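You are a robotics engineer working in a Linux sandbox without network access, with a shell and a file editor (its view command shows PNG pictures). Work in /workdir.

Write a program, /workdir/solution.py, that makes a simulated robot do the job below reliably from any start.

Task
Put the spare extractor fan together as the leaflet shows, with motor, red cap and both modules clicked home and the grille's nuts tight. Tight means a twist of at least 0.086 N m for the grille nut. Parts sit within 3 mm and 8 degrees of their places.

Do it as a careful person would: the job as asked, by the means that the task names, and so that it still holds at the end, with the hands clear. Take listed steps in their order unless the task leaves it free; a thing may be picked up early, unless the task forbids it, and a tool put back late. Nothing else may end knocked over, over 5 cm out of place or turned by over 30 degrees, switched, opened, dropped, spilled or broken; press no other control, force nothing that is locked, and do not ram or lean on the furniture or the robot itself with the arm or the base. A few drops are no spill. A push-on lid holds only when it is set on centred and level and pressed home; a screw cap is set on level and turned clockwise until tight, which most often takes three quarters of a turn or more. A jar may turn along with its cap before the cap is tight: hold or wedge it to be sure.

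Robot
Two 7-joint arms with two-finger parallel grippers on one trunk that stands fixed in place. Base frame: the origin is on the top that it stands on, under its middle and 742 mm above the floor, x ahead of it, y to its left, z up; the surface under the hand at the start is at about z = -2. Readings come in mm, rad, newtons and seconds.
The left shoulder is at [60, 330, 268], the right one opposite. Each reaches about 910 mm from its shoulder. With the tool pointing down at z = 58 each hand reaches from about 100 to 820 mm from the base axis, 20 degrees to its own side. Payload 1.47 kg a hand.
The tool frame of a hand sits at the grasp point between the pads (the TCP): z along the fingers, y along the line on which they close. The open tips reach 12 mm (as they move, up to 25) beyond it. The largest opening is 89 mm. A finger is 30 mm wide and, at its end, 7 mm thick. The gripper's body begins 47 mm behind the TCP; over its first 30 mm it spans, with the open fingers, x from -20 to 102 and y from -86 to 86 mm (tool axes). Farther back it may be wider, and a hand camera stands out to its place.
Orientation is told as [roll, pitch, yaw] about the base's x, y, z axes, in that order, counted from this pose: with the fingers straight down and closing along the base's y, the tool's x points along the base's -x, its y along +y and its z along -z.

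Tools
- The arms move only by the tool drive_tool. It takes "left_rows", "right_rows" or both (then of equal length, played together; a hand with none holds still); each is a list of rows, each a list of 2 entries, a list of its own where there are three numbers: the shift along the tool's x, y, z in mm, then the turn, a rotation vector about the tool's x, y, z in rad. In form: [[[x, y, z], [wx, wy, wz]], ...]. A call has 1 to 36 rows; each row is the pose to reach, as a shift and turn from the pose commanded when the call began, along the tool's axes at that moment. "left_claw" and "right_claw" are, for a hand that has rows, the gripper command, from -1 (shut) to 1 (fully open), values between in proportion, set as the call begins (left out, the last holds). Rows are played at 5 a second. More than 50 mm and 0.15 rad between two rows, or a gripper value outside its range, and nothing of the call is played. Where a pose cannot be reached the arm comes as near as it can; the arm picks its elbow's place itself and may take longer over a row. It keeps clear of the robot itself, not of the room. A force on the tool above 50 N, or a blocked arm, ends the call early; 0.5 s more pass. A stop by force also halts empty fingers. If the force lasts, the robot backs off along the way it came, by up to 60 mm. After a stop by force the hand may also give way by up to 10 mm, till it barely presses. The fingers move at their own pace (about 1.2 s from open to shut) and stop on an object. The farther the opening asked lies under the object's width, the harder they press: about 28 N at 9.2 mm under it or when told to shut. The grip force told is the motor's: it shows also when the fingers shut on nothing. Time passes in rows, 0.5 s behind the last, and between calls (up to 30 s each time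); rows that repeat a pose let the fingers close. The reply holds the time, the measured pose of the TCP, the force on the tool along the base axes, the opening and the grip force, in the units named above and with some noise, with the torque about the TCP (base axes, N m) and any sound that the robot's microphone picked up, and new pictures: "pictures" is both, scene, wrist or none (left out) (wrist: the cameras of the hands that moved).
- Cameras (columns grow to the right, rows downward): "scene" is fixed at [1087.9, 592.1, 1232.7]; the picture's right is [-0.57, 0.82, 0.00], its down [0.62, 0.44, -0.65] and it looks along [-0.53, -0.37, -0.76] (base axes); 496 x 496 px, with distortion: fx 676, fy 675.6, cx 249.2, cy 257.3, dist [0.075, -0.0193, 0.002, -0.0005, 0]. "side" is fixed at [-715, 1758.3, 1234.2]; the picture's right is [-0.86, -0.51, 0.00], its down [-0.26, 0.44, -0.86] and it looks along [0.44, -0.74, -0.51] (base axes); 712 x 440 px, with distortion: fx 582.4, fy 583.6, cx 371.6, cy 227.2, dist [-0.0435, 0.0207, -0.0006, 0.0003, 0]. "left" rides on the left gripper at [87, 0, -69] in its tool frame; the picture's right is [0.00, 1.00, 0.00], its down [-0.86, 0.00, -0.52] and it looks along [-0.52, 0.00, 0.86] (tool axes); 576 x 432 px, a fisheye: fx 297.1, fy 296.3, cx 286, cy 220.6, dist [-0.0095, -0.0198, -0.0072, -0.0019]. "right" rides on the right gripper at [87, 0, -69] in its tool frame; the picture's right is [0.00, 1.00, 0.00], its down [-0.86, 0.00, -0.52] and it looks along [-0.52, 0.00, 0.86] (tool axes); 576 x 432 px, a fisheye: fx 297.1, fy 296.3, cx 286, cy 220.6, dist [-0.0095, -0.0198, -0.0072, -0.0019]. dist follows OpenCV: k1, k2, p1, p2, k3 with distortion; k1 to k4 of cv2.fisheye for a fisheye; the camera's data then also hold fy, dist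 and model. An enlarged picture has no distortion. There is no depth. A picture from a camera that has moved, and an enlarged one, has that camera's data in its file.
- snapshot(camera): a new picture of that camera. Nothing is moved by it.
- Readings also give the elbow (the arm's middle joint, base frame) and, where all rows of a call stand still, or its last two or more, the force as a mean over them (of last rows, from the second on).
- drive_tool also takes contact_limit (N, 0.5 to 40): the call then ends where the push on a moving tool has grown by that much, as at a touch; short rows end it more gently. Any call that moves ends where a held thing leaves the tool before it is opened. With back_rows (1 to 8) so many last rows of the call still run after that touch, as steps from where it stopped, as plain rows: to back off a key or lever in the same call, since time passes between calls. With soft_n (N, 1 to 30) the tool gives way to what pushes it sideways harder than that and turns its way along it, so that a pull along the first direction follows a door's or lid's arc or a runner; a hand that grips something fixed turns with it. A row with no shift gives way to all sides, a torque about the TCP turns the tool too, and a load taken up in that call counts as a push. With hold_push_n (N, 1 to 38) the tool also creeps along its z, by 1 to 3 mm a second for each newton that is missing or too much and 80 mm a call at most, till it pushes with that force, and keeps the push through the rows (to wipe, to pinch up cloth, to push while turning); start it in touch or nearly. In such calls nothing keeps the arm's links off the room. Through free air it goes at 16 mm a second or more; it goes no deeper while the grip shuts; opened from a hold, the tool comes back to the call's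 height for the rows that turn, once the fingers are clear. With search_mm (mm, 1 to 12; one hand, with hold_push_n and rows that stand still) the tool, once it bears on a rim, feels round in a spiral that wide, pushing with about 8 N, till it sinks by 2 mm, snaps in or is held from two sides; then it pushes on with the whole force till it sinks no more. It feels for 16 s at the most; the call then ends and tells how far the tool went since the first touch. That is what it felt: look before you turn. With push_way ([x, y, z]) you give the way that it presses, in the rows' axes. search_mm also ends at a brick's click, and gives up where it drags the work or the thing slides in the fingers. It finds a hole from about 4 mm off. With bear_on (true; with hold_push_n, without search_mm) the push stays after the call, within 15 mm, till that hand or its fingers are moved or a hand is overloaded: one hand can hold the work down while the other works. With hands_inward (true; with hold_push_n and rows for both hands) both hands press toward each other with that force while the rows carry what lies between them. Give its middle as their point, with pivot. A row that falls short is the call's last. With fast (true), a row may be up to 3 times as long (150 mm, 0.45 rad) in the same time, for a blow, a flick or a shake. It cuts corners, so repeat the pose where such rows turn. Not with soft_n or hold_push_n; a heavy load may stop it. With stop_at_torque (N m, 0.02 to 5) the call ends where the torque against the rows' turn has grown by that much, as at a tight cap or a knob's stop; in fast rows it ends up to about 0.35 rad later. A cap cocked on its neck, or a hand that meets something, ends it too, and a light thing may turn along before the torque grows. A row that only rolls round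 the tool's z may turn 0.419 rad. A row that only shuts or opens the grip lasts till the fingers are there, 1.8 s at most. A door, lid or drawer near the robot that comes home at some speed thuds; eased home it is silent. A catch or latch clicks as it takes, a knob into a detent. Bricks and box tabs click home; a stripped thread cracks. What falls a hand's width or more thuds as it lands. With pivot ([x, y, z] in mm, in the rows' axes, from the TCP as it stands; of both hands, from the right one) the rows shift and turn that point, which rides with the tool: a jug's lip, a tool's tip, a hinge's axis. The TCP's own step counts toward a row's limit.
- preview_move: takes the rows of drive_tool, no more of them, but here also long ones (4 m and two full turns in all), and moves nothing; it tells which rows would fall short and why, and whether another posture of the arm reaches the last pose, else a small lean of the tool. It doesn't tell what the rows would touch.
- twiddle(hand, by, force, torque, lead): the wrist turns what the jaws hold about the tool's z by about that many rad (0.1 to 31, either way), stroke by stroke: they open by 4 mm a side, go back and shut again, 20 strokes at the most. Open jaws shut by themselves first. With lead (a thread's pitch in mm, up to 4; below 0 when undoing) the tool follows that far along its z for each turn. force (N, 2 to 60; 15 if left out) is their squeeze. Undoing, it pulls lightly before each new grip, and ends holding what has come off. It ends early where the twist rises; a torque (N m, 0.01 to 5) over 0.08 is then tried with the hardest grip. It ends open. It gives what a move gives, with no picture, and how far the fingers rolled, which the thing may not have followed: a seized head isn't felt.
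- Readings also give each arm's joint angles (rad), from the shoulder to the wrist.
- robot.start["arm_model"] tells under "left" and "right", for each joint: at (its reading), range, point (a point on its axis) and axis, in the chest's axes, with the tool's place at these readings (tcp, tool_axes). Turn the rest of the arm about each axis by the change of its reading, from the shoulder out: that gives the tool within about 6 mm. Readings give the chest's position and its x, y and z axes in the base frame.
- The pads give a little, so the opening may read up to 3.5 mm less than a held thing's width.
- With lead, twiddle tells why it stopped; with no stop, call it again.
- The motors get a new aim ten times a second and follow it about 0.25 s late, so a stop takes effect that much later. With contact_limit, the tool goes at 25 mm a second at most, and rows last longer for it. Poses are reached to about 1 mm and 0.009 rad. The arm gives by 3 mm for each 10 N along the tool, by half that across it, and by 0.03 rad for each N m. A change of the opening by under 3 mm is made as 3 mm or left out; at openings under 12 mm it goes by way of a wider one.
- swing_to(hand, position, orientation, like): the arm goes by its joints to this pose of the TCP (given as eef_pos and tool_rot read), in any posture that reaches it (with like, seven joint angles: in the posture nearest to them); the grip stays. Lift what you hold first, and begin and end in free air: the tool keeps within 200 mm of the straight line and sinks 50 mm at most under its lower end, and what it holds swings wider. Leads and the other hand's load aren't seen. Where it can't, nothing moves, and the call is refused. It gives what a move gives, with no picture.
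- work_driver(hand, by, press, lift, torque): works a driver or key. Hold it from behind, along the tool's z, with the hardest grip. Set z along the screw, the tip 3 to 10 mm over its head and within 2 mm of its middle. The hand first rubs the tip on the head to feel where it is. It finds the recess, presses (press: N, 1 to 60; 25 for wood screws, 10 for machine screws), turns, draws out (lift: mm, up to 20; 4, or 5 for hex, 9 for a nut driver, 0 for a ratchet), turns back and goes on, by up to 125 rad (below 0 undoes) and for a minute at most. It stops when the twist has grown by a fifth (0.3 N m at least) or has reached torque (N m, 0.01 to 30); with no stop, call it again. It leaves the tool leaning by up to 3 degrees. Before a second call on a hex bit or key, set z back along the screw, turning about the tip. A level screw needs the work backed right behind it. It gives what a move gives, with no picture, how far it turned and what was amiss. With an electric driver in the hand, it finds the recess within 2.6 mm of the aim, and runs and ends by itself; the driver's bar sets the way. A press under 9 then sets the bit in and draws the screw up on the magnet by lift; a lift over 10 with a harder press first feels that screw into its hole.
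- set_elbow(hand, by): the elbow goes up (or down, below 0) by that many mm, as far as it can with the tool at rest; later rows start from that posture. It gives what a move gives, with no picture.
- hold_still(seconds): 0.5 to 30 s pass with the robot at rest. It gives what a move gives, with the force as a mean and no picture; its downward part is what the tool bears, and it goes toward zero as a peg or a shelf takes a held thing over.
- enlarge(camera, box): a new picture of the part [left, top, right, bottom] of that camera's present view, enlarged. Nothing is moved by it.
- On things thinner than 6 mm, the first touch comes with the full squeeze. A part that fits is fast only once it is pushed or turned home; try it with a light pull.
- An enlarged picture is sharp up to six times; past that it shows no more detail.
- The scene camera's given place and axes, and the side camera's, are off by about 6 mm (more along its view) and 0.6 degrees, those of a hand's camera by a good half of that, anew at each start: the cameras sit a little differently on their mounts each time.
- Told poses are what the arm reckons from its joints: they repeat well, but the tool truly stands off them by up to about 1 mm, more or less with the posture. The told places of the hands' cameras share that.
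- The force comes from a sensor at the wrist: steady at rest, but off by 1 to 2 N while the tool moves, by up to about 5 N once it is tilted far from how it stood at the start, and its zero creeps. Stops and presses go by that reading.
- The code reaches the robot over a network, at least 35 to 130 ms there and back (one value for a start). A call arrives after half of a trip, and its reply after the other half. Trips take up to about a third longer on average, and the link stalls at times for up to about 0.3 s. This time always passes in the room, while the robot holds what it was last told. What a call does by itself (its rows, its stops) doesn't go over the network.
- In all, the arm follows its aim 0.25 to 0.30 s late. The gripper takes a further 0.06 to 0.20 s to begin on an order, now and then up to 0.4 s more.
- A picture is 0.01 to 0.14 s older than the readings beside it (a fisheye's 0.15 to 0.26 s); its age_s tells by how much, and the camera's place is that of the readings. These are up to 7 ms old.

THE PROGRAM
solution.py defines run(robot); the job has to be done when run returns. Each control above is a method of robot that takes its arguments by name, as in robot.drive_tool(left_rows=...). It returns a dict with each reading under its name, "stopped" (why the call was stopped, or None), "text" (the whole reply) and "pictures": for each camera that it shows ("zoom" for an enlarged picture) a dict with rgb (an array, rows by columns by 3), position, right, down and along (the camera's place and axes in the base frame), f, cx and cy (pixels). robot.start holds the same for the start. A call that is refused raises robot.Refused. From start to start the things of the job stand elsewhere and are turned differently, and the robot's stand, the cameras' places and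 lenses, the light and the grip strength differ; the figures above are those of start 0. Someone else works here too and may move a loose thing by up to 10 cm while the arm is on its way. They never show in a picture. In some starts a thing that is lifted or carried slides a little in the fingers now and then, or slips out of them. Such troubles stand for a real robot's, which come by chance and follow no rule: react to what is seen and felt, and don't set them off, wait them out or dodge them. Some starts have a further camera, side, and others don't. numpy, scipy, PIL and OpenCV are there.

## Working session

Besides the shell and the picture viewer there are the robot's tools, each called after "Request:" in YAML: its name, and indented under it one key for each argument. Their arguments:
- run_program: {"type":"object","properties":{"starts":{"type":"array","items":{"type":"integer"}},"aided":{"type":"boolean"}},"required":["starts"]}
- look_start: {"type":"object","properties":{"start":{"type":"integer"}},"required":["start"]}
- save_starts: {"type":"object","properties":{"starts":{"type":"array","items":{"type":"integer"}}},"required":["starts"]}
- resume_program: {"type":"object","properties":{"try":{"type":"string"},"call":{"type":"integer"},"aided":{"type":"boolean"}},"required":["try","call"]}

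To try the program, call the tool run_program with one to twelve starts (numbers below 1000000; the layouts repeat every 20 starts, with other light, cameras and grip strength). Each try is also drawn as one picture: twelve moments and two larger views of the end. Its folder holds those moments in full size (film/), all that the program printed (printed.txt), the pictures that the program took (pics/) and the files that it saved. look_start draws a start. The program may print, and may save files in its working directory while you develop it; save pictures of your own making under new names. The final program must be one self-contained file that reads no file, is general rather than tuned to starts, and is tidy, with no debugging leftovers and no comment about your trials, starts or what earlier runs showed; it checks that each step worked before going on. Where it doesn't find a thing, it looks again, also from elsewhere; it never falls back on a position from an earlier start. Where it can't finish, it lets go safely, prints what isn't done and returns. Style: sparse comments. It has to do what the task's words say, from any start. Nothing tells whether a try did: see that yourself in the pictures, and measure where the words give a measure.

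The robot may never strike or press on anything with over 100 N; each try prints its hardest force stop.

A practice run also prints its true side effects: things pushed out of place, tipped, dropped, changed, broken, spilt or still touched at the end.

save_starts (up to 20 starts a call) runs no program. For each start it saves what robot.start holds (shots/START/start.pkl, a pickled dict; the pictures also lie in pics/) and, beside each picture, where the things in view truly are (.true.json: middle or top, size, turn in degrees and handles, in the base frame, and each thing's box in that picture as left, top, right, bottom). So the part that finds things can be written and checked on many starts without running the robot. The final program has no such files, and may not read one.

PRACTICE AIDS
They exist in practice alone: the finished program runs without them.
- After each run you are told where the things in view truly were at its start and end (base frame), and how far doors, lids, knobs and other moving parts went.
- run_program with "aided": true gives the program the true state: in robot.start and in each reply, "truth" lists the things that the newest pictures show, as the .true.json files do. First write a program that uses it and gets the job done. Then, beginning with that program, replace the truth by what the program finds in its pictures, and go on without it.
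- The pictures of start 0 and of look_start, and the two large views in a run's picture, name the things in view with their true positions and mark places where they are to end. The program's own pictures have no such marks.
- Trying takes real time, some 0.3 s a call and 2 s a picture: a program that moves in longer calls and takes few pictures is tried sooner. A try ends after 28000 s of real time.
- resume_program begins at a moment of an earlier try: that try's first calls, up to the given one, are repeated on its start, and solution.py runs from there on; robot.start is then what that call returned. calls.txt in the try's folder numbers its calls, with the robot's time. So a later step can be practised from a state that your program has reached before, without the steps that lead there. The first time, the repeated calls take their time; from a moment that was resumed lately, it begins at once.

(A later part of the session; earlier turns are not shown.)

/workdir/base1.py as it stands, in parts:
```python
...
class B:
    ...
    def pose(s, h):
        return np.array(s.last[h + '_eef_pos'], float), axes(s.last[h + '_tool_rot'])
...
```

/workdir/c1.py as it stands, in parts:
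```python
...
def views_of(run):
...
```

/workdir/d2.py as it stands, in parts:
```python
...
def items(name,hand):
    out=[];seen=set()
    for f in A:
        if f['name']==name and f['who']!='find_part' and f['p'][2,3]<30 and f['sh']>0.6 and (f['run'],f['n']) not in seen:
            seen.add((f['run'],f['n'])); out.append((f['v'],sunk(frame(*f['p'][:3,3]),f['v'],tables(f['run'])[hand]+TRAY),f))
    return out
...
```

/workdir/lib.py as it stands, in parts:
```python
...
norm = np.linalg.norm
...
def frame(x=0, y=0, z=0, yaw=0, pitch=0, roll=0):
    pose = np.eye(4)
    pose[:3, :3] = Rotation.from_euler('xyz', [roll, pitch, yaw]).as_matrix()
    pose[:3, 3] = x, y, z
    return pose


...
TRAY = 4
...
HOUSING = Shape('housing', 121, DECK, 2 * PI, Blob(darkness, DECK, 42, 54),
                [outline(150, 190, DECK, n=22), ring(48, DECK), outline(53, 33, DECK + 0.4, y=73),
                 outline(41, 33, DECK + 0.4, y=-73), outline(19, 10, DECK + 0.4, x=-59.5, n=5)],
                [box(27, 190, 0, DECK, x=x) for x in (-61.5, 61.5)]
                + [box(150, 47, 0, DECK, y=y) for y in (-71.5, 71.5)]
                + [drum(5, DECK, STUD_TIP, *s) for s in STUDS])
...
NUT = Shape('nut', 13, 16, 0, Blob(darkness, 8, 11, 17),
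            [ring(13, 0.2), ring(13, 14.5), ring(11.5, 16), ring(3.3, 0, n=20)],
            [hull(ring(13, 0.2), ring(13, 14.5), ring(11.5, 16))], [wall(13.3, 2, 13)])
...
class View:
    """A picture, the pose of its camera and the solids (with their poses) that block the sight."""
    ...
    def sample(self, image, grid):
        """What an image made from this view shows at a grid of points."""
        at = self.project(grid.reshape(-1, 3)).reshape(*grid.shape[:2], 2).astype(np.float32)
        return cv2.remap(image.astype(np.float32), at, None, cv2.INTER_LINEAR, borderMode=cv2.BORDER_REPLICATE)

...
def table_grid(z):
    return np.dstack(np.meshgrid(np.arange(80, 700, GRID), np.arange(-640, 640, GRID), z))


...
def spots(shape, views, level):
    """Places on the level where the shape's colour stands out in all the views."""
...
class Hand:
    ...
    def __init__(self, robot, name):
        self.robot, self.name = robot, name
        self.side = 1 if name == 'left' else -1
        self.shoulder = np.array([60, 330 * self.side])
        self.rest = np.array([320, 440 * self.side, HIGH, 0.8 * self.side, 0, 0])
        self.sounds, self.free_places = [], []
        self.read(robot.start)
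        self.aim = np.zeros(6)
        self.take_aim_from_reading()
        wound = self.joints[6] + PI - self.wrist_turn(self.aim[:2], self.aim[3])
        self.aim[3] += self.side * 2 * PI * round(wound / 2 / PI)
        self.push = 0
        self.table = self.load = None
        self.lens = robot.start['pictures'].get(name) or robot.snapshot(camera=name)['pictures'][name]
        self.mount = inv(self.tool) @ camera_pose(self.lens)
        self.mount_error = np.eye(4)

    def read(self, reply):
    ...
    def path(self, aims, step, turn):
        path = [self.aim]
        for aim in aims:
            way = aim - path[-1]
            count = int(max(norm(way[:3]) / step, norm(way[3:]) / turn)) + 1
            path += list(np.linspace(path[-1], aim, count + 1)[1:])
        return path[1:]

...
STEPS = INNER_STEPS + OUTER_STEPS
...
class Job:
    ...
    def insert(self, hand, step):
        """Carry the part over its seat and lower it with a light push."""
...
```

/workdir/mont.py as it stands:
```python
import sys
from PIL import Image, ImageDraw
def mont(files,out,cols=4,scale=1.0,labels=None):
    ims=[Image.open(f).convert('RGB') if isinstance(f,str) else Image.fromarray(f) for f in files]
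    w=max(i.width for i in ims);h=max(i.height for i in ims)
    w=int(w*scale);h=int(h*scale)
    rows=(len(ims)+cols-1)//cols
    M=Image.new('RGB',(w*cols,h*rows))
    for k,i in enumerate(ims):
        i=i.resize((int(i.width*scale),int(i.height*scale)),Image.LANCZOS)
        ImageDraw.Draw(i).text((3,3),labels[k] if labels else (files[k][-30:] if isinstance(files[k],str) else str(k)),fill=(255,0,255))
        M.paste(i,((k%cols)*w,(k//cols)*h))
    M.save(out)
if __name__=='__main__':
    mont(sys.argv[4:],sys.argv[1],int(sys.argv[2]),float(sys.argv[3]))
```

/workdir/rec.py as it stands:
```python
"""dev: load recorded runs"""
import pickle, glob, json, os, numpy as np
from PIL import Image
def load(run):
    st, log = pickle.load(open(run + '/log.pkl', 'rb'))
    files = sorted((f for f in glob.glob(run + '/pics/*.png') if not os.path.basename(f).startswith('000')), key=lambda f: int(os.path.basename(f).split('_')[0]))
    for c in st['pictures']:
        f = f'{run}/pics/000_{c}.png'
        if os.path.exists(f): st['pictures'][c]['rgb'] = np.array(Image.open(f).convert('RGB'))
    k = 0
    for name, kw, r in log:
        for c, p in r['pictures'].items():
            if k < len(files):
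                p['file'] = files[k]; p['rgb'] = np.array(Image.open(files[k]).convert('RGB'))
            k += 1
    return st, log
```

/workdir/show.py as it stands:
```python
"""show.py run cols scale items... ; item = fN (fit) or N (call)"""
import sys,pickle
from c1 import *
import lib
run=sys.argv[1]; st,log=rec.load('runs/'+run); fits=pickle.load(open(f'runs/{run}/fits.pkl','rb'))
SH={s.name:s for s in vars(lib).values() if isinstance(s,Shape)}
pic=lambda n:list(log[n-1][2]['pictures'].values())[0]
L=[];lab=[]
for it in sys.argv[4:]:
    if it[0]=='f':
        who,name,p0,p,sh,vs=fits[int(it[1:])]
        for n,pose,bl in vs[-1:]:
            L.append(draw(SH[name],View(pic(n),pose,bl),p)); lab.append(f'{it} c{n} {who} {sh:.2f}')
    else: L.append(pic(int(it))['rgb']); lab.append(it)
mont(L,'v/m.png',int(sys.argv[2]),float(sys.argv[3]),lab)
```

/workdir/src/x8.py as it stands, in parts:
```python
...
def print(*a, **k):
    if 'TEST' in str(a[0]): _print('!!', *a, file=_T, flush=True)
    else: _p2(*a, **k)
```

Request:
run_program:
  starts: [61,62,63,65,66,67,69,70,71,73,75,77]

```text
start 61: the program ran to its end; ended at 865 s after 497 calls; force stops 0; side effects: none; picture: runs/030_start61/film.png
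truly, at the start (base frame, mm): spare fan housing middle [336.0, -15.0, 36.0], turned -96.0 degrees; fan impeller middle [440.0, 342.0, 6.0], turned -93.0 degrees; fan grille middle [344.0, -273.0, 17.0], turned -92.0 degrees; fan motor middle [311.0, 233.0, 26.0], turned -93.0 degrees; impeller cap middle [317.0, 303.0, 3.0], turned -93.0 degrees; timer module middle [321.0, 373.0, 12.0], turned -93.0 degrees; damp sensor module middle [433.0, 226.0, 12.0], turned -93.0 degrees; grille nut middle [223.0, -219.0, 3.0], turned -92.0 degrees; grille nut middle [219.0, -319.0, 3.0], turned -92.0 degrees; fan parts tray middle [377.0, 294.0, -3.0], turned -93.0 degrees; fan leaflet middle [614.0, -10.0, 123.0], turned -92.0 degrees; fan cover tray middle [299.0, -272.0, -3.0], turned -92.0 degrees
truly, at the end (base frame, mm): spare fan housing middle [332.0, -14.0, 36.0], turned -100.0 degrees; fan impeller middle [332.0, -13.0, 38.0], turned -100.0 degrees; fan grille middle [331.0, -13.0, 63.0], turned -100.0 degrees; fan motor middle [329.0, -13.0, 26.0], turned -100.0 degrees; impeller cap middle [332.0, -14.0, 57.0], turned -103.0 degrees; timer module middle [344.0, 58.0, 44.0], turned -100.0 degrees; damp sensor module middle [319.0, -86.0, 44.0], turned -100.0 degrees; grille nut middle [290.0, 69.0, 77.0], turned -83.0 degrees; grille nut middle [373.0, -96.0, 77.0], turned -6.0 degrees; fan parts tray middle [377.0, 294.0, -3.0], turned -93.0 degrees; fan cover tray middle [299.0, -272.0, -3.0], turned -92.0 degrees
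The fan is put together.
wall 1403 cpu 46

start 62: the program ran to its end; ended at 814 s after 466 calls; force stops 0; side effects: none; picture: runs/030_start62/film.png
truly, at the start (base frame, mm): spare fan housing middle [264.0, 93.0, 38.0], turned -84.0 degrees; fan impeller middle [312.0, 415.0, 8.0], turned -85.0 degrees; fan grille middle [351.0, -200.0, 19.0], turned -83.0 degrees; fan motor middle [201.0, 288.0, 28.0], turned -85.0 degrees; impeller cap middle [197.0, 358.0, 5.0], turned -85.0 degrees; timer module middle [190.0, 428.0, 15.0], turned -85.0 degrees; damp sensor module middle [323.0, 300.0, 15.0], turned -85.0 degrees; grille nut middle [223.0, -166.0, 5.0], turned -83.0 degrees; grille nut middle [235.0, -266.0, 5.0], turned -83.0 degrees; fan leaflet middle [534.0, 115.0, 126.0], turned -86.0 degrees; fan cover tray middle [306.0, -206.0, -1.0], turned -83.0 degrees
truly, at the end (base frame, mm): spare fan housing middle [260.0, 95.0, 38.0], turned -86.0 degrees; fan impeller middle [260.0, 96.0, 40.0], turned -86.0 degrees; fan grille middle [259.0, 95.0, 65.0], turned -86.0 degrees; fan motor middle [257.0, 95.0, 28.0], turned -87.0 degrees; impeller cap middle [260.0, 95.0, 60.0], turned -35.0 degrees; timer module middle [255.0, 168.0, 47.0], turned -86.0 degrees; damp sensor module middle [264.0, 22.0, 47.0], turned -86.0 degrees; grille nut middle [319.0, 25.0, 79.0], turned -85.0 degrees; grille nut middle [200.0, 166.0, 79.0], turned 30.0 degrees; fan parts tray middle [257.0, 359.0, -1.0], turned -85.0 degrees; fan cover tray middle [306.0, -206.0, -1.0], turned -83.0 degrees; fan leaflet middle [534.0, 115.0, 126.0], turned -86.0 degrees
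The fan is put together.
wall 1327 cpu 17

start 63: the program ran to its end; ended at 743 s after 453 calls; force stops 0; side effects: none; picture: runs/030_start63/film.png
truly, at the start (base frame, mm): spare fan housing middle [338.0, 48.0, 40.0], turned -88.0 degrees; fan impeller middle [387.0, 365.0, 10.0], turned -87.0 degrees; fan grille middle [335.0, -226.0, 21.0], turned -70.0 degrees; fan motor middle [270.0, 244.0, 30.0], turned -87.0 degrees; impeller cap middle [269.0, 314.0, 7.0], turned -87.0 degrees; timer module middle [266.0, 384.0, 16.0], turned -87.0 degrees; damp sensor module middle [392.0, 249.0, 16.0], turned -87.0 degrees; grille nut middle [202.0, -221.0, 7.0], turned -70.0 degrees; grille nut middle [236.0, -315.0, 7.0], turned -70.0 degrees; fan leaflet middle [596.0, 79.0, 128.0], turned -87.0 degrees; fan cover tray middle [292.0, -242.0, 1.0], turned -70.0 degrees; fan parts tray middle [329.0, 311.0, 1.0], turned -87.0 degrees
truly, at the end (base frame, mm): spare fan housing middle [339.0, 47.0, 40.0], turned -89.0 degrees; fan impeller middle [339.0, 47.0, 42.0], turned -89.0 degrees; fan grille middle [339.0, 46.0, 67.0], turned -89.0 degrees; fan motor middle [337.0, 47.0, 30.0], turned -89.0 degrees; impeller cap middle [339.0, 47.0, 62.0], turned -86.0 degrees; timer module middle [338.0, 120.0, 49.0], turned -89.0 degrees; damp sensor module middle [340.0, -26.0, 49.0], turned -89.0 degrees; grille nut middle [283.0, 120.0, 81.0], turned -21.0 degrees; grille nut middle [396.0, -26.0, 81.0], turned 26.0 degrees; fan parts tray middle [329.0, 311.0, 1.0], turned -87.0 degrees; fan cover tray middle [292.0, -242.0, 1.0], turned -70.0 degrees
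The fan is put together.
wall 1234 cpu 15

start 65: the program ran to its end; ended at 789 s after 464 calls; force stops 0; side effects: none; picture: runs/030_start65/film.png
truly, at the start (base frame, mm): spare fan housing middle [308.0, 24.0, 42.0], turned -70.0 degrees; fan impeller middle [335.0, 341.0, 12.0], turned -84.0 degrees; fan grille middle [339.0, -283.0, 23.0], turned -87.0 degrees; fan motor middle [227.0, 212.0, 32.0], turned -84.0 degrees; impeller cap middle [221.0, 282.0, 9.0], turned -84.0 degrees; timer module middle [213.0, 351.0, 18.0], turned -84.0 degrees; damp sensor module middle [348.0, 226.0, 18.0], turned -84.0 degrees; grille nut middle [214.0, -239.0, 9.0], turned -87.0 degrees; grille nut middle [218.0, -339.0, 9.0], turned -87.0 degrees; fan leaflet middle [562.0, 84.0, 130.0], turned -84.0 degrees; fan cover tray middle [294.0, -285.0, 3.0], turned -87.0 degrees; fan parts tray middle [281.0, 284.0, 3.0], turned -84.0 degrees
truly, at the end (base frame, mm): spare fan housing middle [309.0, 23.0, 42.0], turned -72.0 degrees; fan impeller middle [309.0, 24.0, 44.0], turned -73.0 degrees; fan grille middle [309.0, 22.0, 69.0], turned -72.0 degrees; fan motor middle [307.0, 22.0, 32.0], turned -72.0 degrees; impeller cap middle [309.0, 23.0, 63.0], turned -81.0 degrees; timer module middle [287.0, 92.0, 51.0], turned -73.0 degrees; damp sensor module middle [331.0, -47.0, 50.0], turned -72.0 degrees; grille nut middle [384.0, -31.0, 83.0], turned -34.0 degrees; grille nut middle [234.0, 77.0, 83.0], turned 55.0 degrees; fan cover tray middle [294.0, -285.0, 3.0], turned -87.0 degrees; fan parts tray middle [281.0, 284.0, 3.0], turned -84.0 degrees
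The fan is put together.
wall 1298 cpu 17

start 66: the program ran to its end; ended at 910 s after 532 calls; force stops 0; side effects: none; picture: runs/030_start66/film.png
truly, at the start (base frame, mm): spare fan housing middle [305.0, -7.0, 44.0], turned -95.0 degrees; fan impeller middle [414.0, 286.0, 14.0], turned -100.0 degrees; fan grille middle [328.0, -309.0, 25.0], turned -102.0 degrees; fan motor middle [274.0, 193.0, 34.0], turned -100.0 degrees; impeller cap middle [288.0, 262.0, 10.0], turned -100.0 degrees; timer module middle [300.0, 330.0, 20.0], turned -100.0 degrees; damp sensor module middle [394.0, 172.0, 20.0], turned -100.0 degrees; grille nut middle [218.0, -235.0, 11.0], turned -102.0 degrees; grille nut middle [197.0, -333.0, 11.0], turned -102.0 degrees; fan leaflet middle [587.0, -38.0, 131.0], turned -96.0 degrees; fan cover tray middle [284.0, -300.0, 5.0], turned -102.0 degrees; fan parts tray middle [346.0, 246.0, 5.0], turned -100.0 degrees
truly, at the end (base frame, mm): spare fan housing middle [295.0, -8.0, 44.0], turned -105.0 degrees; fan impeller middle [296.0, -7.0, 46.0], turned -106.0 degrees; fan grille middle [296.0, -8.0, 71.0], turned -105.0 degrees; fan motor middle [293.0, -7.0, 34.0], turned -106.0 degrees; impeller cap middle [295.0, -8.0, 65.0], turned -115.0 degrees; timer module middle [314.0, 63.0, 52.0], turned -105.0 degrees; damp sensor module middle [276.0, -78.0, 52.0], turned -105.0 degrees; grille nut middle [262.0, 78.0, 85.0], turned 26.0 degrees; grille nut middle [329.0, -94.0, 85.0], turned 5.0 degrees; fan cover tray middle [284.0, -300.0, 5.0], turned -102.0 degrees; fan parts tray middle [346.0, 246.0, 5.0], turned -100.0 degrees
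Trying the first nut again: the nut is not where it was.
Trying the first nut again: the right hand was stopped: out of reach.
The fan is put together.
wall 1509 cpu 39

start 67: the program ran to its end; ended at 776 s after 472 calls; force stops 0; side effects: none; picture: runs/030_start67/film.png
truly, at the start (base frame, mm): spare fan housing middle [338.0, -58.0, 44.0], turned -95.0 degrees; fan impeller middle [417.0, 255.0, 14.0], turned -88.0 degrees; fan grille middle [377.0, -333.0, 25.0], turned -95.0 degrees; fan motor middle [300.0, 134.0, 34.0], turned -88.0 degrees; impeller cap middle [299.0, 204.0, 11.0], turned -88.0 degrees; timer module middle [296.0, 274.0, 21.0], turned -88.0 degrees; damp sensor module middle [422.0, 139.0, 21.0], turned -88.0 degrees; grille nut middle [259.0, -273.0, 11.0], turned -95.0 degrees; grille nut middle [251.0, -373.0, 11.0], turned -95.0 degrees; fan cover tray middle [333.0, -330.0, 5.0], turned -95.0 degrees; fan parts tray middle [359.0, 202.0, 5.0], turned -88.0 degrees; fan leaflet middle [615.0, -59.0, 132.0], turned -93.0 degrees
truly, at the end (base frame, mm): spare fan housing middle [338.0, -58.0, 44.0], turned -98.0 degrees; fan impeller middle [338.0, -58.0, 47.0], turned -96.0 degrees; fan grille middle [338.0, -58.0, 71.0], turned -98.0 degrees; fan motor middle [336.0, -58.0, 35.0], turned -98.0 degrees; impeller cap middle [338.0, -58.0, 66.0], turned -96.0 degrees; timer module middle [348.0, 14.0, 53.0], turned -98.0 degrees; damp sensor module middle [328.0, -130.0, 53.0], turned -98.0 degrees; grille nut middle [294.0, 23.0, 85.0], turned -54.0 degrees; grille nut middle [382.0, -139.0, 85.0], turned -21.0 degrees; fan cover tray middle [333.0, -330.0, 5.0], turned -95.0 degrees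; fan parts tray middle [359.0, 202.0, 5.0], turned -88.0 degrees
Trying the second nut again: the nut is not where it was.
The fan is put together.
wall 1283 cpu 19

start 69: the program ran to its end; ended at 777 s after 458 calls; force stops 0; side effects: none; picture: runs/030_start69/film.png
truly, at the start (base frame, mm): spare fan housing middle [330.0, 36.0, 42.0], turned -89.0 degrees; fan impeller middle [419.0, 339.0, 12.0], turned -100.0 degrees; fan grille middle [342.0, -234.0, 23.0], turned -70.0 degrees; fan motor middle [278.0, 248.0, 32.0], turned -100.0 degrees; impeller cap middle [293.0, 316.0, 9.0], turned -100.0 degrees; timer module middle [306.0, 385.0, 19.0], turned -100.0 degrees; damp sensor module middle [398.0, 226.0, 19.0], turned -100.0 degrees; grille nut middle [210.0, -230.0, 9.0], turned -70.0 degrees; grille nut middle [244.0, -324.0, 9.0], turned -70.0 degrees; fan leaflet middle [607.0, 16.0, 130.0], turned -92.0 degrees; fan parts tray middle [351.0, 300.0, 3.0], turned -100.0 degrees; fan cover tray middle [300.0, -250.0, 3.0], turned -70.0 degrees
truly, at the end (base frame, mm): spare fan housing middle [330.0, 37.0, 42.0], turned -91.0 degrees; fan impeller middle [330.0, 37.0, 45.0], turned -91.0 degrees; fan grille middle [330.0, 37.0, 69.0], turned -91.0 degrees; impeller cap middle [330.0, 37.0, 64.0], turned -101.0 degrees; timer module middle [331.0, 110.0, 51.0], turned -91.0 degrees; damp sensor module middle [328.0, -36.0, 51.0], turned -90.0 degrees; grille nut middle [276.0, 112.0, 83.0], turned 11.0 degrees; grille nut middle [383.0, -38.0, 83.0], turned 52.0 degrees; fan parts tray middle [351.0, 300.0, 3.0], turned -100.0 degrees; fan cover tray middle [300.0, -250.0, 3.0], turned -70.0 degrees
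The fan is put together.
wall 1294 cpu 16

start 70: the program ran to its end; ended at 749 s after 475 calls; force stops 0; side effects: none; picture: runs/030_start70/film.png
truly, at the start (base frame, mm): spare fan housing middle [356.0, 33.0, 43.0], turned -97.0 degrees; fan impeller middle [437.0, 357.0, 13.0], turned -91.0 degrees; fan grille middle [395.0, -229.0, 24.0], turned -91.0 degrees; fan motor middle [314.0, 243.0, 33.0], turned -91.0 degrees; impeller cap middle [317.0, 313.0, 10.0], turned -91.0 degrees; timer module middle [318.0, 383.0, 19.0], turned -91.0 degrees; damp sensor module middle [436.0, 241.0, 19.0], turned -91.0 degrees; grille nut middle [272.0, -178.0, 10.0], turned -91.0 degrees; grille nut middle [271.0, -278.0, 10.0], turned -91.0 degrees; fan parts tray middle [377.0, 307.0, 4.0], turned -91.0 degrees; fan cover tray middle [350.0, -229.0, 4.0], turned -91.0 degrees; fan leaflet middle [625.0, 32.0, 131.0], turned -93.0 degrees
truly, at the end (base frame, mm): spare fan housing middle [353.0, 33.0, 43.0], turned -99.0 degrees; fan impeller middle [353.0, 34.0, 45.0], turned -98.0 degrees; fan grille middle [353.0, 33.0, 70.0], turned -98.0 degrees; fan motor middle [351.0, 33.0, 33.0], turned -98.0 degrees; impeller cap middle [353.0, 33.0, 64.0], turned -99.0 degrees; timer module middle [364.0, 105.0, 52.0], turned -98.0 degrees; damp sensor module middle [342.0, -39.0, 51.0], turned -98.0 degrees; grille nut middle [396.0, -48.0, 84.0], turned -108.0 degrees; grille nut middle [310.0, 115.0, 84.0], turned -52.0 degrees; fan parts tray middle [377.0, 307.0, 4.0], turned -91.0 degrees; fan cover tray middle [350.0, -229.0, 4.0], turned -91.0 degrees
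truly, parts that move: teal welcome box left inner wall turns from 90 (shut) to 0 (open) degrees: -0 at the start, -0 to -0 on the way, -0 at the end
Trying the damp sensor module again: the damp sensor module is not where it was.
The fan is put together.
wall 1230 cpu 16

start 71: the program ran to its end; ended at 790 s after 461 calls; force stops 0; side effects: none; picture: runs/030_start71/film.png
truly, at the start (base frame, mm): spare fan housing middle [292.0, 18.0, 45.0], turned -86.0 degrees; fan impeller middle [329.0, 352.0, 15.0], turned -82.0 degrees; fan grille middle [332.0, -274.0, 26.0], turned -106.0 degrees; fan motor middle [224.0, 221.0, 35.0], turned -82.0 degrees; impeller cap middle [217.0, 290.0, 11.0], turned -82.0 degrees; timer module middle [207.0, 360.0, 21.0], turned -82.0 degrees; damp sensor module middle [346.0, 238.0, 21.0], turned -82.0 degrees; grille nut middle [228.0, -191.0, 12.0], turned -106.0 degrees; grille nut middle [200.0, -287.0, 12.0], turned -106.0 degrees; fan leaflet middle [557.0, 45.0, 132.0], turned -88.0 degrees; fan parts tray middle [277.0, 294.0, 6.0], turned -82.0 degrees; fan cover tray middle [289.0, -261.0, 6.0], turned -106.0 degrees
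truly, at the end (base frame, mm): spare fan housing middle [289.0, 22.0, 45.0], turned -87.0 degrees; fan impeller middle [289.0, 22.0, 47.0], turned -88.0 degrees; fan grille middle [289.0, 21.0, 72.0], turned -87.0 degrees; fan motor middle [287.0, 22.0, 35.0], turned -87.0 degrees; impeller cap middle [289.0, 22.0, 66.0], turned -110.0 degrees; timer module middle [286.0, 95.0, 53.0], turned -88.0 degrees; damp sensor module middle [292.0, -51.0, 54.0], turned -87.0 degrees; grille nut middle [231.0, 93.0, 86.0], turned -72.0 degrees; grille nut middle [347.0, -50.0, 86.0], turned 3.0 degrees; fan parts tray middle [277.0, 294.0, 6.0], turned -82.0 degrees; fan cover tray middle [289.0, -261.0, 6.0], turned -106.0 degrees
The fan is put together.
wall 1363 cpu 17

start 73: the program ran to its end; ended at 804 s after 473 calls; force stops 0; side effects: none; picture: runs/030_start73/film.png
truly, at the start (base frame, mm): spare fan housing middle [322.0, -41.0, 40.0], turned -89.0 degrees; fan impeller middle [371.0, 290.0, 10.0], turned -86.0 degrees; fan grille middle [402.0, -314.0, 21.0], turned -81.0 degrees; fan motor middle [258.0, 165.0, 30.0], turned -86.0 degrees; impeller cap middle [255.0, 235.0, 7.0], turned -86.0 degrees; timer module middle [250.0, 305.0, 17.0], turned -86.0 degrees; damp sensor module middle [380.0, 175.0, 17.0], turned -86.0 degrees; grille nut middle [272.0, -284.0, 7.0], turned -81.0 degrees; grille nut middle [288.0, -382.0, 7.0], turned -81.0 degrees; fan cover tray middle [357.0, -321.0, 1.0], turned -81.0 degrees; fan leaflet middle [602.0, -28.0, 128.0], turned -82.0 degrees; fan parts tray middle [315.0, 235.0, 1.0], turned -86.0 degrees
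truly, at the end (base frame, mm): spare fan housing middle [324.0, -40.0, 40.0], turned -89.0 degrees; fan impeller middle [324.0, -39.0, 43.0], turned -90.0 degrees; fan grille middle [324.0, -39.0, 67.0], turned -88.0 degrees; fan motor middle [322.0, -40.0, 31.0], turned -89.0 degrees; impeller cap middle [324.0, -40.0, 62.0], turned -84.0 degrees; timer module middle [322.0, 33.0, 49.0], turned -89.0 degrees; damp sensor module middle [325.0, -113.0, 49.0], turned -89.0 degrees; grille nut middle [267.0, 33.0, 81.0], turned -31.0 degrees; grille nut middle [380.0, -113.0, 81.0], turned -58.0 degrees; fan cover tray middle [357.0, -321.0, 1.0], turned -81.0 degrees; fan parts tray middle [315.0, 235.0, 1.0], turned -86.0 degrees
Trying the damp sensor module again: the damp sensor module is not where it was.
The fan is put together.
wall 1316 cpu 16

start 75: the program ran to its end; ended at 758 s after 462 calls; force stops 0; side effects: none; picture: runs/030_start75/film.png
truly, at the start (base frame, mm): spare fan housing middle [334.0, 27.0, 37.0], turned -81.0 degrees; fan impeller middle [365.0, 387.0, 7.0], turned -79.0 degrees; fan grille middle [412.0, -234.0, 18.0], turned -84.0 degrees; fan motor middle [268.0, 249.0, 27.0], turned -79.0 degrees; impeller cap middle [256.0, 318.0, 4.0], turned -79.0 degrees; timer module middle [242.0, 387.0, 13.0], turned -79.0 degrees; damp sensor module middle [388.0, 273.0, 13.0], turned -79.0 degrees; grille nut middle [285.0, -196.0, 4.0], turned -84.0 degrees; grille nut middle [295.0, -295.0, 4.0], turned -84.0 degrees; fan cover tray middle [367.0, -238.0, -2.0], turned -84.0 degrees; fan leaflet middle [608.0, 67.0, 125.0], turned -84.0 degrees; fan parts tray middle [316.0, 325.0, -2.0], turned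 -79.0 degrees
truly, at the end (base frame, mm): spare fan housing middle [332.0, 29.0, 37.0], turned -84.0 degrees; fan impeller middle [332.0, 30.0, 39.0], turned -83.0 degrees; fan grille middle [332.0, 30.0, 64.0], turned -84.0 degrees; fan motor middle [329.0, 29.0, 27.0], turned -83.0 degrees; impeller cap middle [332.0, 29.0, 58.0], turned -87.0 degrees; timer module middle [324.0, 102.0, 45.0], turned -84.0 degrees; damp sensor module middle [340.0, -43.0, 46.0], turned -84.0 degrees; grille nut middle [269.0, 97.0, 78.0], turned -87.0 degrees; grille nut middle [395.0, -38.0, 78.0], turned -90.0 degrees; fan parts tray middle [316.0, 325.0, -2.0], turned -79.0 degrees; fan cover tray middle [367.0, -238.0, -2.0], turned -84.0 degrees
The fan is put together.
wall 1250 cpu 17

start 77: the program ran to its end; ended at 800 s after 479 calls; force stops 0; side effects: none; picture: runs/030_start77/film.png
truly, at the start (base frame, mm): spare fan housing middle [315.0, -25.0, 42.0], turned -103.0 degrees; fan impeller middle [395.0, 293.0, 12.0], turned -88.0 degrees; fan grille middle [335.0, -292.0, 23.0], turned -82.0 degrees; fan motor middle [276.0, 174.0, 32.0], turned -88.0 degrees; impeller cap middle [276.0, 244.0, 8.0], turned -88.0 degrees; timer module middle [274.0, 314.0, 18.0], turned -88.0 degrees; damp sensor module middle [398.0, 177.0, 18.0], turned -88.0 degrees; grille nut middle [207.0, -259.0, 9.0], turned -82.0 degrees; grille nut middle [220.0, -358.0, 9.0], turned -82.0 degrees; fan cover tray middle [291.0, -298.0, 3.0], turned -82.0 degrees; fan leaflet middle [586.0, -43.0, 129.0], turned -94.0 degrees; fan parts tray middle [336.0, 240.0, 3.0], turned -88.0 degrees
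truly, at the end (base frame, mm): spare fan housing middle [314.0, -25.0, 42.0], turned -106.0 degrees; fan impeller middle [314.0, -24.0, 44.0], turned -106.0 degrees; fan grille middle [314.0, -25.0, 69.0], turned -106.0 degrees; fan motor middle [311.0, -25.0, 32.0], turned -106.0 degrees; impeller cap middle [314.0, -25.0, 63.0], turned -93.0 degrees; timer module middle [334.0, 45.0, 51.0], turned -106.0 degrees; damp sensor module middle [293.0, -96.0, 50.0], turned -106.0 degrees; grille nut middle [281.0, 61.0, 83.0], turned -4.0 degrees; grille nut middle [346.0, -112.0, 83.0], turned -4.0 degrees; fan cover tray middle [291.0, -298.0, 3.0], turned -82.0 degrees; fan parts tray middle [336.0, 240.0, 3.0], turned -88.0 degrees
The fan is put together.
wall 1312 cpu 23
```

```bash
cd /workdir && cp -r src src_bak6; grep -n "locate_housing\|== fit\|== screw\|!!\|inspect" runs/030_start66/trace.txt | cut -c1-110; n=$(grep -n "out of reach\.$" runs/030_start66/trace.txt | cut -d: -f1); sed -n "$((n-12)),${n}p" runs/030_start66/trace.txt | cut -c1-270; for s in 61 77; do grep -n "inspect" -B14 runs/030_start$s/trace.txt | grep "fit " | cut -c1-110; done
```

```text
33:== fit left motor
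58:    fit 17 locate_housing housing 305.2 -7.0 -1.3 -0.0 0.1 -4.5 0.99
85:== fit left impeller
108:    fit 25 locate_housing housing 304.7 -7.4 -1.0 -0.1 0.0 -4.6 0.87
121:== fit left red cap
144:    fit 33 locate_housing housing 304.9 -7.6 -1.1 -0.1 0.1 -4.5 0.88
169:== fit left damp sensor module
192:    fit 41 locate_housing housing 304.4 -8.1 -0.8 -0.0 0.1 -4.5 0.99
216:== fit left timer module
239:    fit 49 locate_housing housing 304.5 -8.1 -0.9 0.0 0.0 -4.4 1.00
264:== fit right grille
285:    fit 56 locate_housing housing 305.2 -7.6 -1.3 0.0 0.1 -4.4 0.99
302:== fit right first nut
316:!! Trying the first nut again: the nut is not where it was.
320:== fit right first nut
335:    fit 69 inspect nut 243.2 -325.7 3.5 -0.2 -0.2 -119.7 tilt 0 cpu 11 0.99
356:    fit 76 locate_housing grille 305.4 -7.8 48.3 -0.1 0.1 -4.2 0.99
367:== screw_tight right first nut
408:!! Trying the first nut again: the right hand was stopped: out of reach.
412:== fit right first nut
415:    fit 79 locate_housing grille 303.1 -8.0 49.8 0.1 -0.0 -6.1 0.96
423:    fit 80 inspect nut 256.7 73.1 80.8 0.0 -0.3 120.1 tilt 0 cpu 9 0.96
425:== screw_tight right first nut
489:== fit right second nut
519:    fit 95 locate_housing grille 292.5 -11.9 48.8 -0.0 0.0 -13.8 0.97
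532:== screw_tight right second nut
621:!! The fan is put together.
630:!! wall 1509 cpu 39
315 R  rows=1 claw=-0.69 > 255.8 70.5 106.9 | -0.029 0.016 0.967 F 0.29 -0.11 0.7 Tz -0.03 w 25.5 g 27.9 t 517.3
316 R  rows=29 hold_push_n=9 stop_at_torque=0.1 > 257.2 71.5 106.4 | -0.017 0.026 -1.532 F 0.7 -0.4 9.8 Tz 0.0 w 25.5 g 28.1 t 523.7
317 R  rows=6 hold_push_n=1 > 256.0 69.9 106.2 | -0.017 0.022 -1.531 F 0.86 -0.1 1.52 Tz 0.0 w 25.5 g 28.1 t 525.5
318 R  rows=1 claw=-0.16 > 256.2 70.0 106.2 | -0.024 0.018 -1.531 F 0.59 -0.33 0.2 Tz -0.01 w 37.7 g 0.0 t 526.7
319 R  rows=7 > 256.5 70.2 106.2 | 0.03 0.004 0.967 F 0.8 -0.2 0.3 Tz -0.01 w 37.7 g 0.0 t 528.7
320 R  rows=1 > 256.3 70.8 107.1 | 0.047 -0.021 0.964 F 0.6 -0.5 0.5 Tz -0.01 w 37.7 g 0.0 t 529.5
321 R  rows=1 claw=-0.69 > 256.6 70.5 107.1 | 0.049 -0.021 0.964 F 0.48 -0.64 0.62 Tz 0.0 w 26.4 g 27.9 t 530.9
322 R  rows=29 hold_push_n=9 stop_at_torque=0.1 > 255.7 70.9 106.5 | 0.045 -0.021 -1.532 F -1.4 -2.5 8.6 Tz 0.01 w 26.4 g 27.8 t 537.3
323 R  rows=6 hold_push_n=1 > 256.7 70.9 106.6 | 0.043 -0.021 -1.534 F -0.16 -0.23 1.26 Tz -0.02 w 26.4 g 28.2 t 539.1
324 R  rows=1 claw=-0.14 > 256.3 70.7 106.8 | 0.052 -0.025 -1.534 F 0.82 -0.58 0.79 Tz -0.01 w 38.0 g 0.0 t 540.5
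325 R  rows=7 > 256.8 70.8 106.7 | -0.053 -0.011 0.967 F 0.8 -0.4 0.4 Tz -0.01 w 38.0 g 0.0 t 542.5
326 R  rows=1 > 255.9 70.6 107.9 | -0.094 0.006 0.963 F 0.7 -0.6 0.5 Tz -0.01 w 38.0 g 0.0 t 543.3
!! Trying the first nut again: the right hand was stopped: out of reach.
452-    fit 99 pick_out nut 667.3 -577.2 -4.6 0.0 -0.0 -0.0 0.16
453-    fit 100 pick_out nut 438.1 135.7 -4.8 -0.0 0.0 -0.0 0.13
454-    fit 101 pick_out nut 297.9 147.1 -4.7 0.0 -0.0 -0.0 0.35
455-    fit 102 pick_out nut 322.7 141.6 -4.8 0.0 0.0 0.0 0.23
456-    fit 103 pick_out nut 251.7 189.6 -4.8 -0.0 -0.0 0.0 0.60
464:    fit 104 inspect nut 227.7 202.5 11.8 -177.0 -74.9 0.1 tilt 105 cpu 9 0.36
472:    fit 105 inspect nut 316.0 194.7 -6.0 176.2 84.3 78.7 tilt 96 cpu 10 0.31
480:    fit 106 inspect nut 371.9 162.2 11.1 179.4 53.6 -94.2 tilt 126 cpu 10 0.31
428-    fit 70 pick_out nut 698.2 -456.4 0.9 -0.0 0.0 -0.0 0.18
429-    fit 71 pick_out nut 220.7 121.0 1.0 -0.0 -0.0 0.0 0.34
430-    fit 72 pick_out nut 698.8 -456.7 0.9 -0.0 0.0 -0.0 0.15
431-    fit 73 pick_out nut 670.6 -498.9 0.8 -0.0 0.0 -0.0 0.17
432-    fit 74 pick_out nut 671.1 -498.6 0.9 -0.0 -0.0 0.0 0.19
440:    fit 75 inspect nut 260.2 111.9 -1.5 -11.5 57.1 -102.2 tilt 58 cpu 7 0.35
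```

```bash
cd /workdir && sed -n 367,488p runs/030_start66/trace.txt | grep "stop_at_torque\|!!\|fit " | sed 's/stop_at_torque/sat/; s/hold_push_n/hp/' | cut -c1-150; sed -n 440,452p runs/030_start61/trace.txt | cut -c1-120;  sed -n 481,490p runs/030_start61/trace.txt | cut -c1-120
```

```text
    fit 77 measure_part nut 256.0 70.3 82.3 -0.0 0.0 -4.2 0.91
    fit 78 measure_part nut 256.1 70.4 82.5 -0.1 0.0 -4.2 0.91
293 R  rows=29 hp=4 sat=0.08 > 255.6 71.1 107.7 | 0.007 0.005 -1.534 F -1.0 1.1 3.3 Tz 0.0 w 25.5 g 27.9 t 475.3
299 R  rows=7 sat=0.08 > 256.4 70.4 107.2 | 0.005 -0.01 -1.061 F 0.2 -0.7 0.5 Tz -0.01 w 25.5 g 28.6 t 484.8 stopped in row 7 (right hand): the torque
304 R  rows=29 hp=9 sat=0.1 > 256.6 71.0 107.1 | -0.011 0.017 -1.534 F 0.2 -1.4 8.8 Tz 0.01 w 25.5 g 27.5 t 496.5
310 R  rows=29 hp=9 sat=0.1 > 256.0 70.7 105.9 | 0.016 -0.009 -1.534 F -0.2 -2.9 9.9 Tz 0.0 w 25.5 g 28.4 t 510.2
316 R  rows=29 hp=9 sat=0.1 > 257.2 71.5 106.4 | -0.017 0.026 -1.532 F 0.7 -0.4 9.8 Tz 0.0 w 25.5 g 28.1 t 523.7
322 R  rows=29 hp=9 sat=0.1 > 255.7 70.9 106.5 | 0.045 -0.021 -1.532 F -1.4 -2.5 8.6 Tz 0.01 w 26.4 g 27.8 t 537.3
!! Trying the first nut again: the right hand was stopped: out of reach.
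== fit right first nut
    fit 79 locate_housing grille 303.1 -8.0 49.8 0.1 -0.0 -6.1 0.96
    fit 80 inspect nut 256.7 73.1 80.8 0.0 -0.3 120.1 tilt 0 cpu 9 0.96
    fit 81 measure_part nut 257.5 73.0 80.4 0.0 0.1 -6.1 0.91
    fit 82 measure_part nut 257.8 72.8 80.0 0.0 0.1 -6.1 0.92
348 R  rows=29 hp=4 sat=0.08 > 257.7 72.7 106.3 | -0.003 0.002 -1.536 F 0.3 -2.0 3.8 Tz -0.01 w 26.1 g 28.4 t 594.2
354 R  rows=7 sat=0.08 > 257.5 73.7 107.4 | 0.0 0.004 -1.536 F 0.5 -1.0 0.7 Tz 0.0 w 25.2 g 28.2 t 603.9
359 R  rows=7 sat=0.08 > 258.0 72.7 106.4 | 0.0 0.0 -1.534 F -0.5 -0.7 0.8 Tz -0.03 w 25.5 g 28.3 t 611.3
364 R  rows=7 sat=0.08 > 258.2 72.9 106.8 | 0.0 0.003 -1.534 F 0.7 -0.6 -0.4 Tz -0.03 w 25.5 g 28.0 t 619.6
369 R  rows=7 sat=0.08 > 257.7 72.7 107.1 | 0.0 0.005 -1.534 F 0.7 -0.6 0.7 Tz -0.01 w 25.5 g 27.8 t 629.3
374 R  rows=7 sat=0.08 > 257.6 72.7 107.2 | 0.002 0.0 -1.533 F -0.2 -1.0 0.8 Tz -0.03 w 26.1 g 28.3 t 637.4
379 R  rows=7 sat=0.08 > 257.7 73.4 106.9 | 0.003 0.002 -1.532 F 1.3 -0.3 0.6 Tz 0.01 w 25.5 g 27.6 t 645.5
384 R  rows=7 sat=0.08 > 257.6 72.4 106.9 | 0.0 -0.002 -1.538 F 0.3 -0.8 0.5 Tz -0.03 w 25.5 g 27.8 t 653.2
389 R  rows=7 sat=0.08 > 257.5 72.9 106.9 | 0.002 -0.004 -0.841 F 0.6 -0.9 1.0 Tz -0.01 w 25.5 g 27.4 t 660.7 stopped in row 7 (right hand): the torqu
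394 R  rows=29 hp=9 sat=0.1 > 257.9 73.3 106.5 | -0.003 -0.003 0.81 F 0.5 -1.8 1.5 Tz -0.08 w 25.2 g 27.4 t 667.3 stopped in row 8 (right hand): the t
332 R  rows=4 hold_push_n=9 > 289.0 65.8 98.6 | 0.01 0.002 -0.293 F -1.0 -1.2 9.2 Tz -0.09 w 25.7 g 28.1 t 543.5
333 R  rows=2 hold_push_n=9 > 289.0 65.9 98.5 | 0.009 0.0 -0.342 F -0.8 -1.0 8.6 Tz 0.1 w 25.1 g 27.5 t 544.5
334 R  rows=2 hold_push_n=9 > 289.0 65.9 98.4 | 0.009 0.0 -0.403 F 0.0 0.0 7.3 Tz 0.13 w 25.1 g 27.9 t 545.5
335 R  rows=2 hold_push_n=9 > 289.1 65.9 98.1 | 0.009 0.003 -0.463 F -1.0 -2.2 10.5 Tz 0.16 w 25.7 g 27.8 t 546.5
336 R  rows=2 hold_push_n=9 > 288.8 66.0 97.8 | 0.014 0.003 -0.516 F 0.1 -0.1 7.9 Tz 0.25 w 25.7 g 27.3 t 547.5
337 R  rows=2 hold_push_n=9 > 288.9 66.2 97.4 | 0.012 0.005 -0.579 F -0.2 -0.9 9.6 Tz 0.27 w 25.7 g 28.1 t 548.5
338 R  rows=6 hold_push_n=1 > 288.3 65.3 97.4 | 0.006 0.007 -0.585 F 0.34 1.58 1.6 Tz 0.12 w 25.7 g 27.1 t 550.3
339 R  rows=1 claw=-0.15 > 288.3 65.2 97.3 | 0.006 0.007 -0.585 F 0.32 0.47 -0.02 Tz 0.0 w 37.2 g 0.1 t 551.5
340 R  rows=5 > 288.8 65.3 189.9 | 0.006 0.007 -0.585 F 0.32 -0.06 -0.09 Tz -0.01 w 37.2 g 0.1 t 553.1
== fit right second nut
341 R  rows=14 claw=1.0 > 333.7 -159.8 300.3 | -0.002 0.181 0.25 F 0.38 -0.02 -0.2 Tz 0.0 w 88.7 g 0.1 t 556.5
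343 R  rows=8 claw=1.0 > 333.6 -299.5 300.7 | -0.003 0.176 -0.192 F 0.39 -0.08 -0.24 Tz 0.01 w 88.7 g 0.1 t 558.8
    fit 99 pick_out nut 667.3 -577.2 -4.6 0.0 -0.0 -0.0 0.16
380 R  rows=21 claw=1.0 > 335.2 70.6 300.2 | 0.004 0.181 -0.002 F 0.4 0.15 -0.25 Tz -0.01 w 88.7 g 0.0 t 650.6
382 R  rows=8 claw=1.0 > 334.9 -69.8 299.7 | 0.002 0.181 0.0 F 0.57 -0.3 -0.32 Tz -0.01 w 88.7 g 0.0 t 652.9
    fit 107 pick_out nut 218.9 -317.8 -5.3 0.1 -0.0 -0.0 0.93
  # sits second nut False rel -140.7 -239.8 -74.1 0.1 -0.0 5.8
== take right second nut
385 preview_move every row is in reach
  # best_grip 26 222.2 -312.0 23.9 -0.0 -16.0 -120.0
386 R  rows=25 claw=1.0 > 222.0 -312.1 174.9 | -0.003 -0.279 -2.096 F 0.62 0.25 -0.26 Tz -0.02 w 88.7 g 0.1 t 659.7
    fit 108 measure_part nut 218.9 -319.0 -5.1 0.0 -0.0 0.0 0.99
    fit 109 measure_part nut 218.9 -319.0 -5.0 -0.0 -0.0 0.0 0.99
```

```bash
cd /workdir && python3 - <<'E'
import re,glob
for f in sorted(glob.glob('runs/030_*/trace.txt')):
    L=open(f).read().split('\n')
    table=[float(l.split('housing')[1].split()[2]) for l in L if '# calibrate right' in l][0]
    out=[]
    for i,l in enumerate(L):
        if l.startswith('== screw_tight'):
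            j=next(k for k in range(i+1,len(L)) if L[k].startswith(('==','!!')))
            seg=L[i:j]
            z=[float(x.split()[6]) for x in seg if 'measure_part' in x][-1]
            st=[x for x in seg if 'stop_at_torque' in x]
            s=''.join(('P' if 'push_n=9' in x else 'f').replace('P','P' if 'stopped' in x else 'p').replace('f','F' if 'stopped' in x else 'f') for x in st)
            tz=[float(x.split('Tz')[1].split()[0]) for x in seg if 'rows=2 hold_push_n=9' in x]
            out.append(f'{z-table-78:.1f} {s} {max(tz) if tz else None}')
    print(f[9:16],' | '.join(out))
E
python3 show.py 030_start61 2 1 342 344
```

```text
start61 5.7 fffffffffffffpP 0.27 | 6.1 fffffffffffffpP 0.19
start62 5.7 fffffffffffffpP 0.27 | 5.4 fffffffffffffpP 0.18
start63 5.5 fffffffffffffpP 0.25 | 5.3 fffffffffffffpP 0.18
start65 5.4 fffffffffffffpP 0.25 | 5.4 fffffffffffffpP 0.27
start66 5.8 fFpppp None | 3.3 ffffffffFP 0.23 | 5.5 fffffffffffffpP 0.29
start67 5.9 fffffffffffffpP 0.21 | 5.6 fffffffffffffpP 0.14
start69 5.6 fffffffffffffpP 0.17 | 5.3 fffffffffffffpP 0.23
start70 5.8 fffffffffffffpP 0.23 | 5.7 fffffffffffffpP 0.16
start71 5.2 fffffffffffffpP 0.18 | 5.0 fffffffffffffpP 0.21
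start73 5.7 fffffffffffffpP 0.26 | 5.8 fffffffffffffpP 0.22
start75 5.8 fffffffffffffpP 0.18 | 5.9 fffffffffffffpP 0.26
start77 5.4 fffffffffffffpP 0.19 | 5.6 fffffffffffffpP 0.19
```

View /workdir/v/m.png

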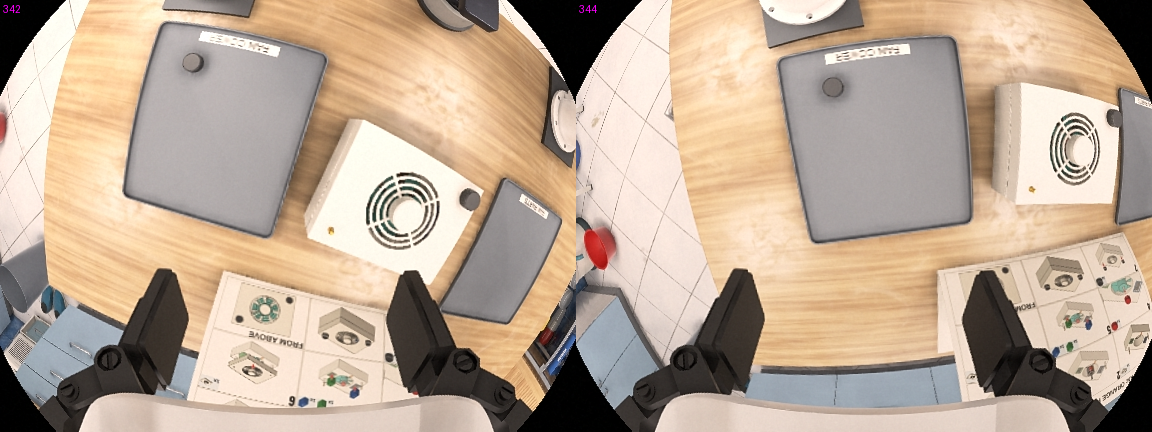

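```bash
cd /workdir && cat > n1.py <<'E'
"""collect survey pairs with the pose that was finally found"""
import pickle,glob,re
from c1 import *
import lib
SH={s.name:s for s in vars(lib).values() if isinstance(s,Shape)}
out=[]
for run in sorted(glob.glob('runs/030_*')+glob.glob('runs/02[0-3]_*')):
    try: L=open(run+'/trace.txt').read().split('\n')
    except: continue
    if not any('put together' in l for l in L): continue
    st,log,V=views_of(run)
    byc={v.picture['call'] if 'call' in v.picture else None:v for v in V}
    calls=[i+1 for i,(n,kw,r) in enumerate(log) if n in('snapshot','enlarge')]
    byc=dict(zip(calls,V))
    cal={}
    for l in L:
        if '# calibrate' in l:
            w=l.split(); m=np.array(w[4:10],float); cal[w[2]]=(frame(*m[:3],*np.radians(m[:2:-1])),float(w[13]),np.array(w[11:17],float))
    k=0
    for i,l in enumerate(L):
        if l.startswith('== fit') and not L[i-4].startswith('!!') and not L[i-3].startswith('== rec'):
            hand=l.split()[2]; step=[s for s in STEPS if l.endswith(s.name)][0]
            rows=[x for x in L[i+1:i+4] if x[:1].isdigit()]
            c=[int(x.split()[0])+1 for x in rows[:2]]
            f=next((x for x in L[i:] if 'pick_out' in x and float(x.split()[-1])>0.75),None)
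            if f is None or not all(x in byc for x in c): continue
            xy=np.array(f.split()[-7:-5],float)
            vs=[]
            H=cal[hand][2]; H=frame(*H[:3],np.radians(H[5]))
            done=STEPS[:STEPS.index(step)]
            for x in c:
                v=byc[x]
                bl=v.blockers+[b for b in [(HOUSING.solids,H)]+[(s.shape.solids,H@s.seat) for s in done] if b[0] is not step.shape.solids]
                vs.append((v.picture,v.pose@cal[hand][0],bl))
            out.append((run[5:],step.name,step.shape.name,cal[hand][1],xy,vs))
pickle.dump(out,open('/tmp/S.pkl','wb')); print(len(out))
E
python3 n1.py; cat > n2.py <<'E'
import pickle,sys
from c1 import *
import lib
SH={s.name:s for s in vars(lib).values() if isinstance(s,Shape)}
S=pickle.load(open('/tmp/S.pkl','rb'))
last={}
_p=lib.peaks
def pk(merit,*a): last['m']=merit.copy(); return _p(merit,*a)
lib.peaks=pk
res={}
for run,name,sh,table,xy,vs in S:
    if len(sys.argv)>1 and sys.argv[1] not in name: continue
    sp=lib.spots(SH[sh],[View(*v) for v in vs],table+TRAY)
    rank=next((i for i,p in enumerate(sp) if norm(p[:2,3]-xy)<20),9)
    g=table_grid(0); m=last['m'][norm(g[...,:2]-xy,axis=2)<15].max()
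    res.setdefault(name,[]).append((round(float(m),2),rank,run[-2:]))
for k,v in res.items(): print(k,len(v),'ranks',np.bincount([x[1] for x in v]),sorted(v)[:5])
E
python3 n2.py
```

```text
108
impeller 15 ranks [15] [(1.12, 0, '65'), (1.13, 0, '13'), (1.13, 0, '66'), (1.13, 0, '67'), (1.14, 0, '10')]
red cap 16 ranks [16] [(1.12, 0, '66'), (1.12, 0, '70'), (1.13, 0, '15'), (1.13, 0, '17'), (1.13, 0, '63')]
damp sensor module 15 ranks [15] [(0.94, 0, '61'), (0.95, 0, '10'), (0.98, 0, '15'), (1.01, 0, '66'), (1.02, 0, '63')]
timer module 16 ranks [16] [(1.06, 0, '13'), (1.06, 0, '67'), (1.07, 0, '17'), (1.08, 0, '66'), (1.08, 0, '73')]
grille 16 ranks [16] [(1.09, 0, '62'), (1.1, 0, '13'), (1.1, 0, '17'), (1.1, 0, '73'), (1.1, 0, '77')]
first nut 15 ranks [13  1  1] [(0.57, 2, '65'), (0.83, 0, '61'), (0.89, 0, '62'), (0.89, 0, '75'), (0.92, 0, '13')]
second nut 15 ranks [8 3 0 1 0 0 0 0 0 3] [(0.6, 9, '61'), (0.67, 9, '66'), (0.7, 3, '67'), (0.71, 1, '69'), (0.74, 1, '71')]
```

```bash
cd /workdir && cat > /tmp/t.py <<'E'
import sys; sys.path.insert(0,'/workdir')
import pickle
from c1 import *
import lib
S=pickle.load(open('/tmp/S.pkl','rb'))
last={}
_p=lib.peaks
def pk(merit,*a): last['m']=merit.copy(); return _p(merit,*a)
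lib.peaks=pk
ims=[]
for run,name,sh,table,xy,vs in S:
    if name=='second nut' and run[-2:] in('61','66','77'):
        V=[View(*v) for v in vs]
        sp=lib.spots(NUT,V,table+TRAY); g=table_grid(table+12)
        print(run,xy,[(p[:2,3],round(float(last['m'][norm(g[...,:2]-p[:2,3],axis=2)<1].max()),2)) for p in sp])
        i,j=int((xy[1]+640)/2),int((xy[0]-80)/2)
        for v in V:
            lib.spots(NUT,[v],table+TRAY); m=last['m'][i-15:i+15,j-15:j+15]; print('   ',m.max(),np.array(np.unravel_index(m.argmax(),m.shape))*2-30)
            ims.append(cv2.resize(v.sample(v.rgb,g)[i-20:i+20,j-20:j+20].astype(np.uint8),None,fx=4,fy=4))
mont(ims,'v/m.png',6,1,['']*6)
E
python3 /tmp/t.py
```

```text
030_start61 [ 218.9 -317.8] [(array([ 686., -564.]), 0.81), (array([432., 164.]), 0.74), (array([348., 170.]), 0.73), (array([322., 172.]), 0.73), (array([254., 174.]), 0.72)]
    0.7209701 [16  2]
    0.862302 [0 0]
030_start66 [ 196.2 -333. ] [(array([ 670., -516.]), 0.78), (array([ 672., -482.]), 0.75), (array([ 676., -446.]), 0.73), (array([ 678., -414.]), 0.73), (array([ 216., -102.]), 0.69)]
    0.7726223 [16  6]
    0.9304301 [2 0]
030_start77 [ 219.4 -358.7] [(array([ 686., -428.]), 0.87), (array([ 684., -456.]), 0.85), (array([244., 108.]), 0.84), (array([ 680., -486.]), 0.81), (array([ 680., -518.]), 0.78)]
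    0.74561536 [2 0]
    0.95522 [2 0]
```

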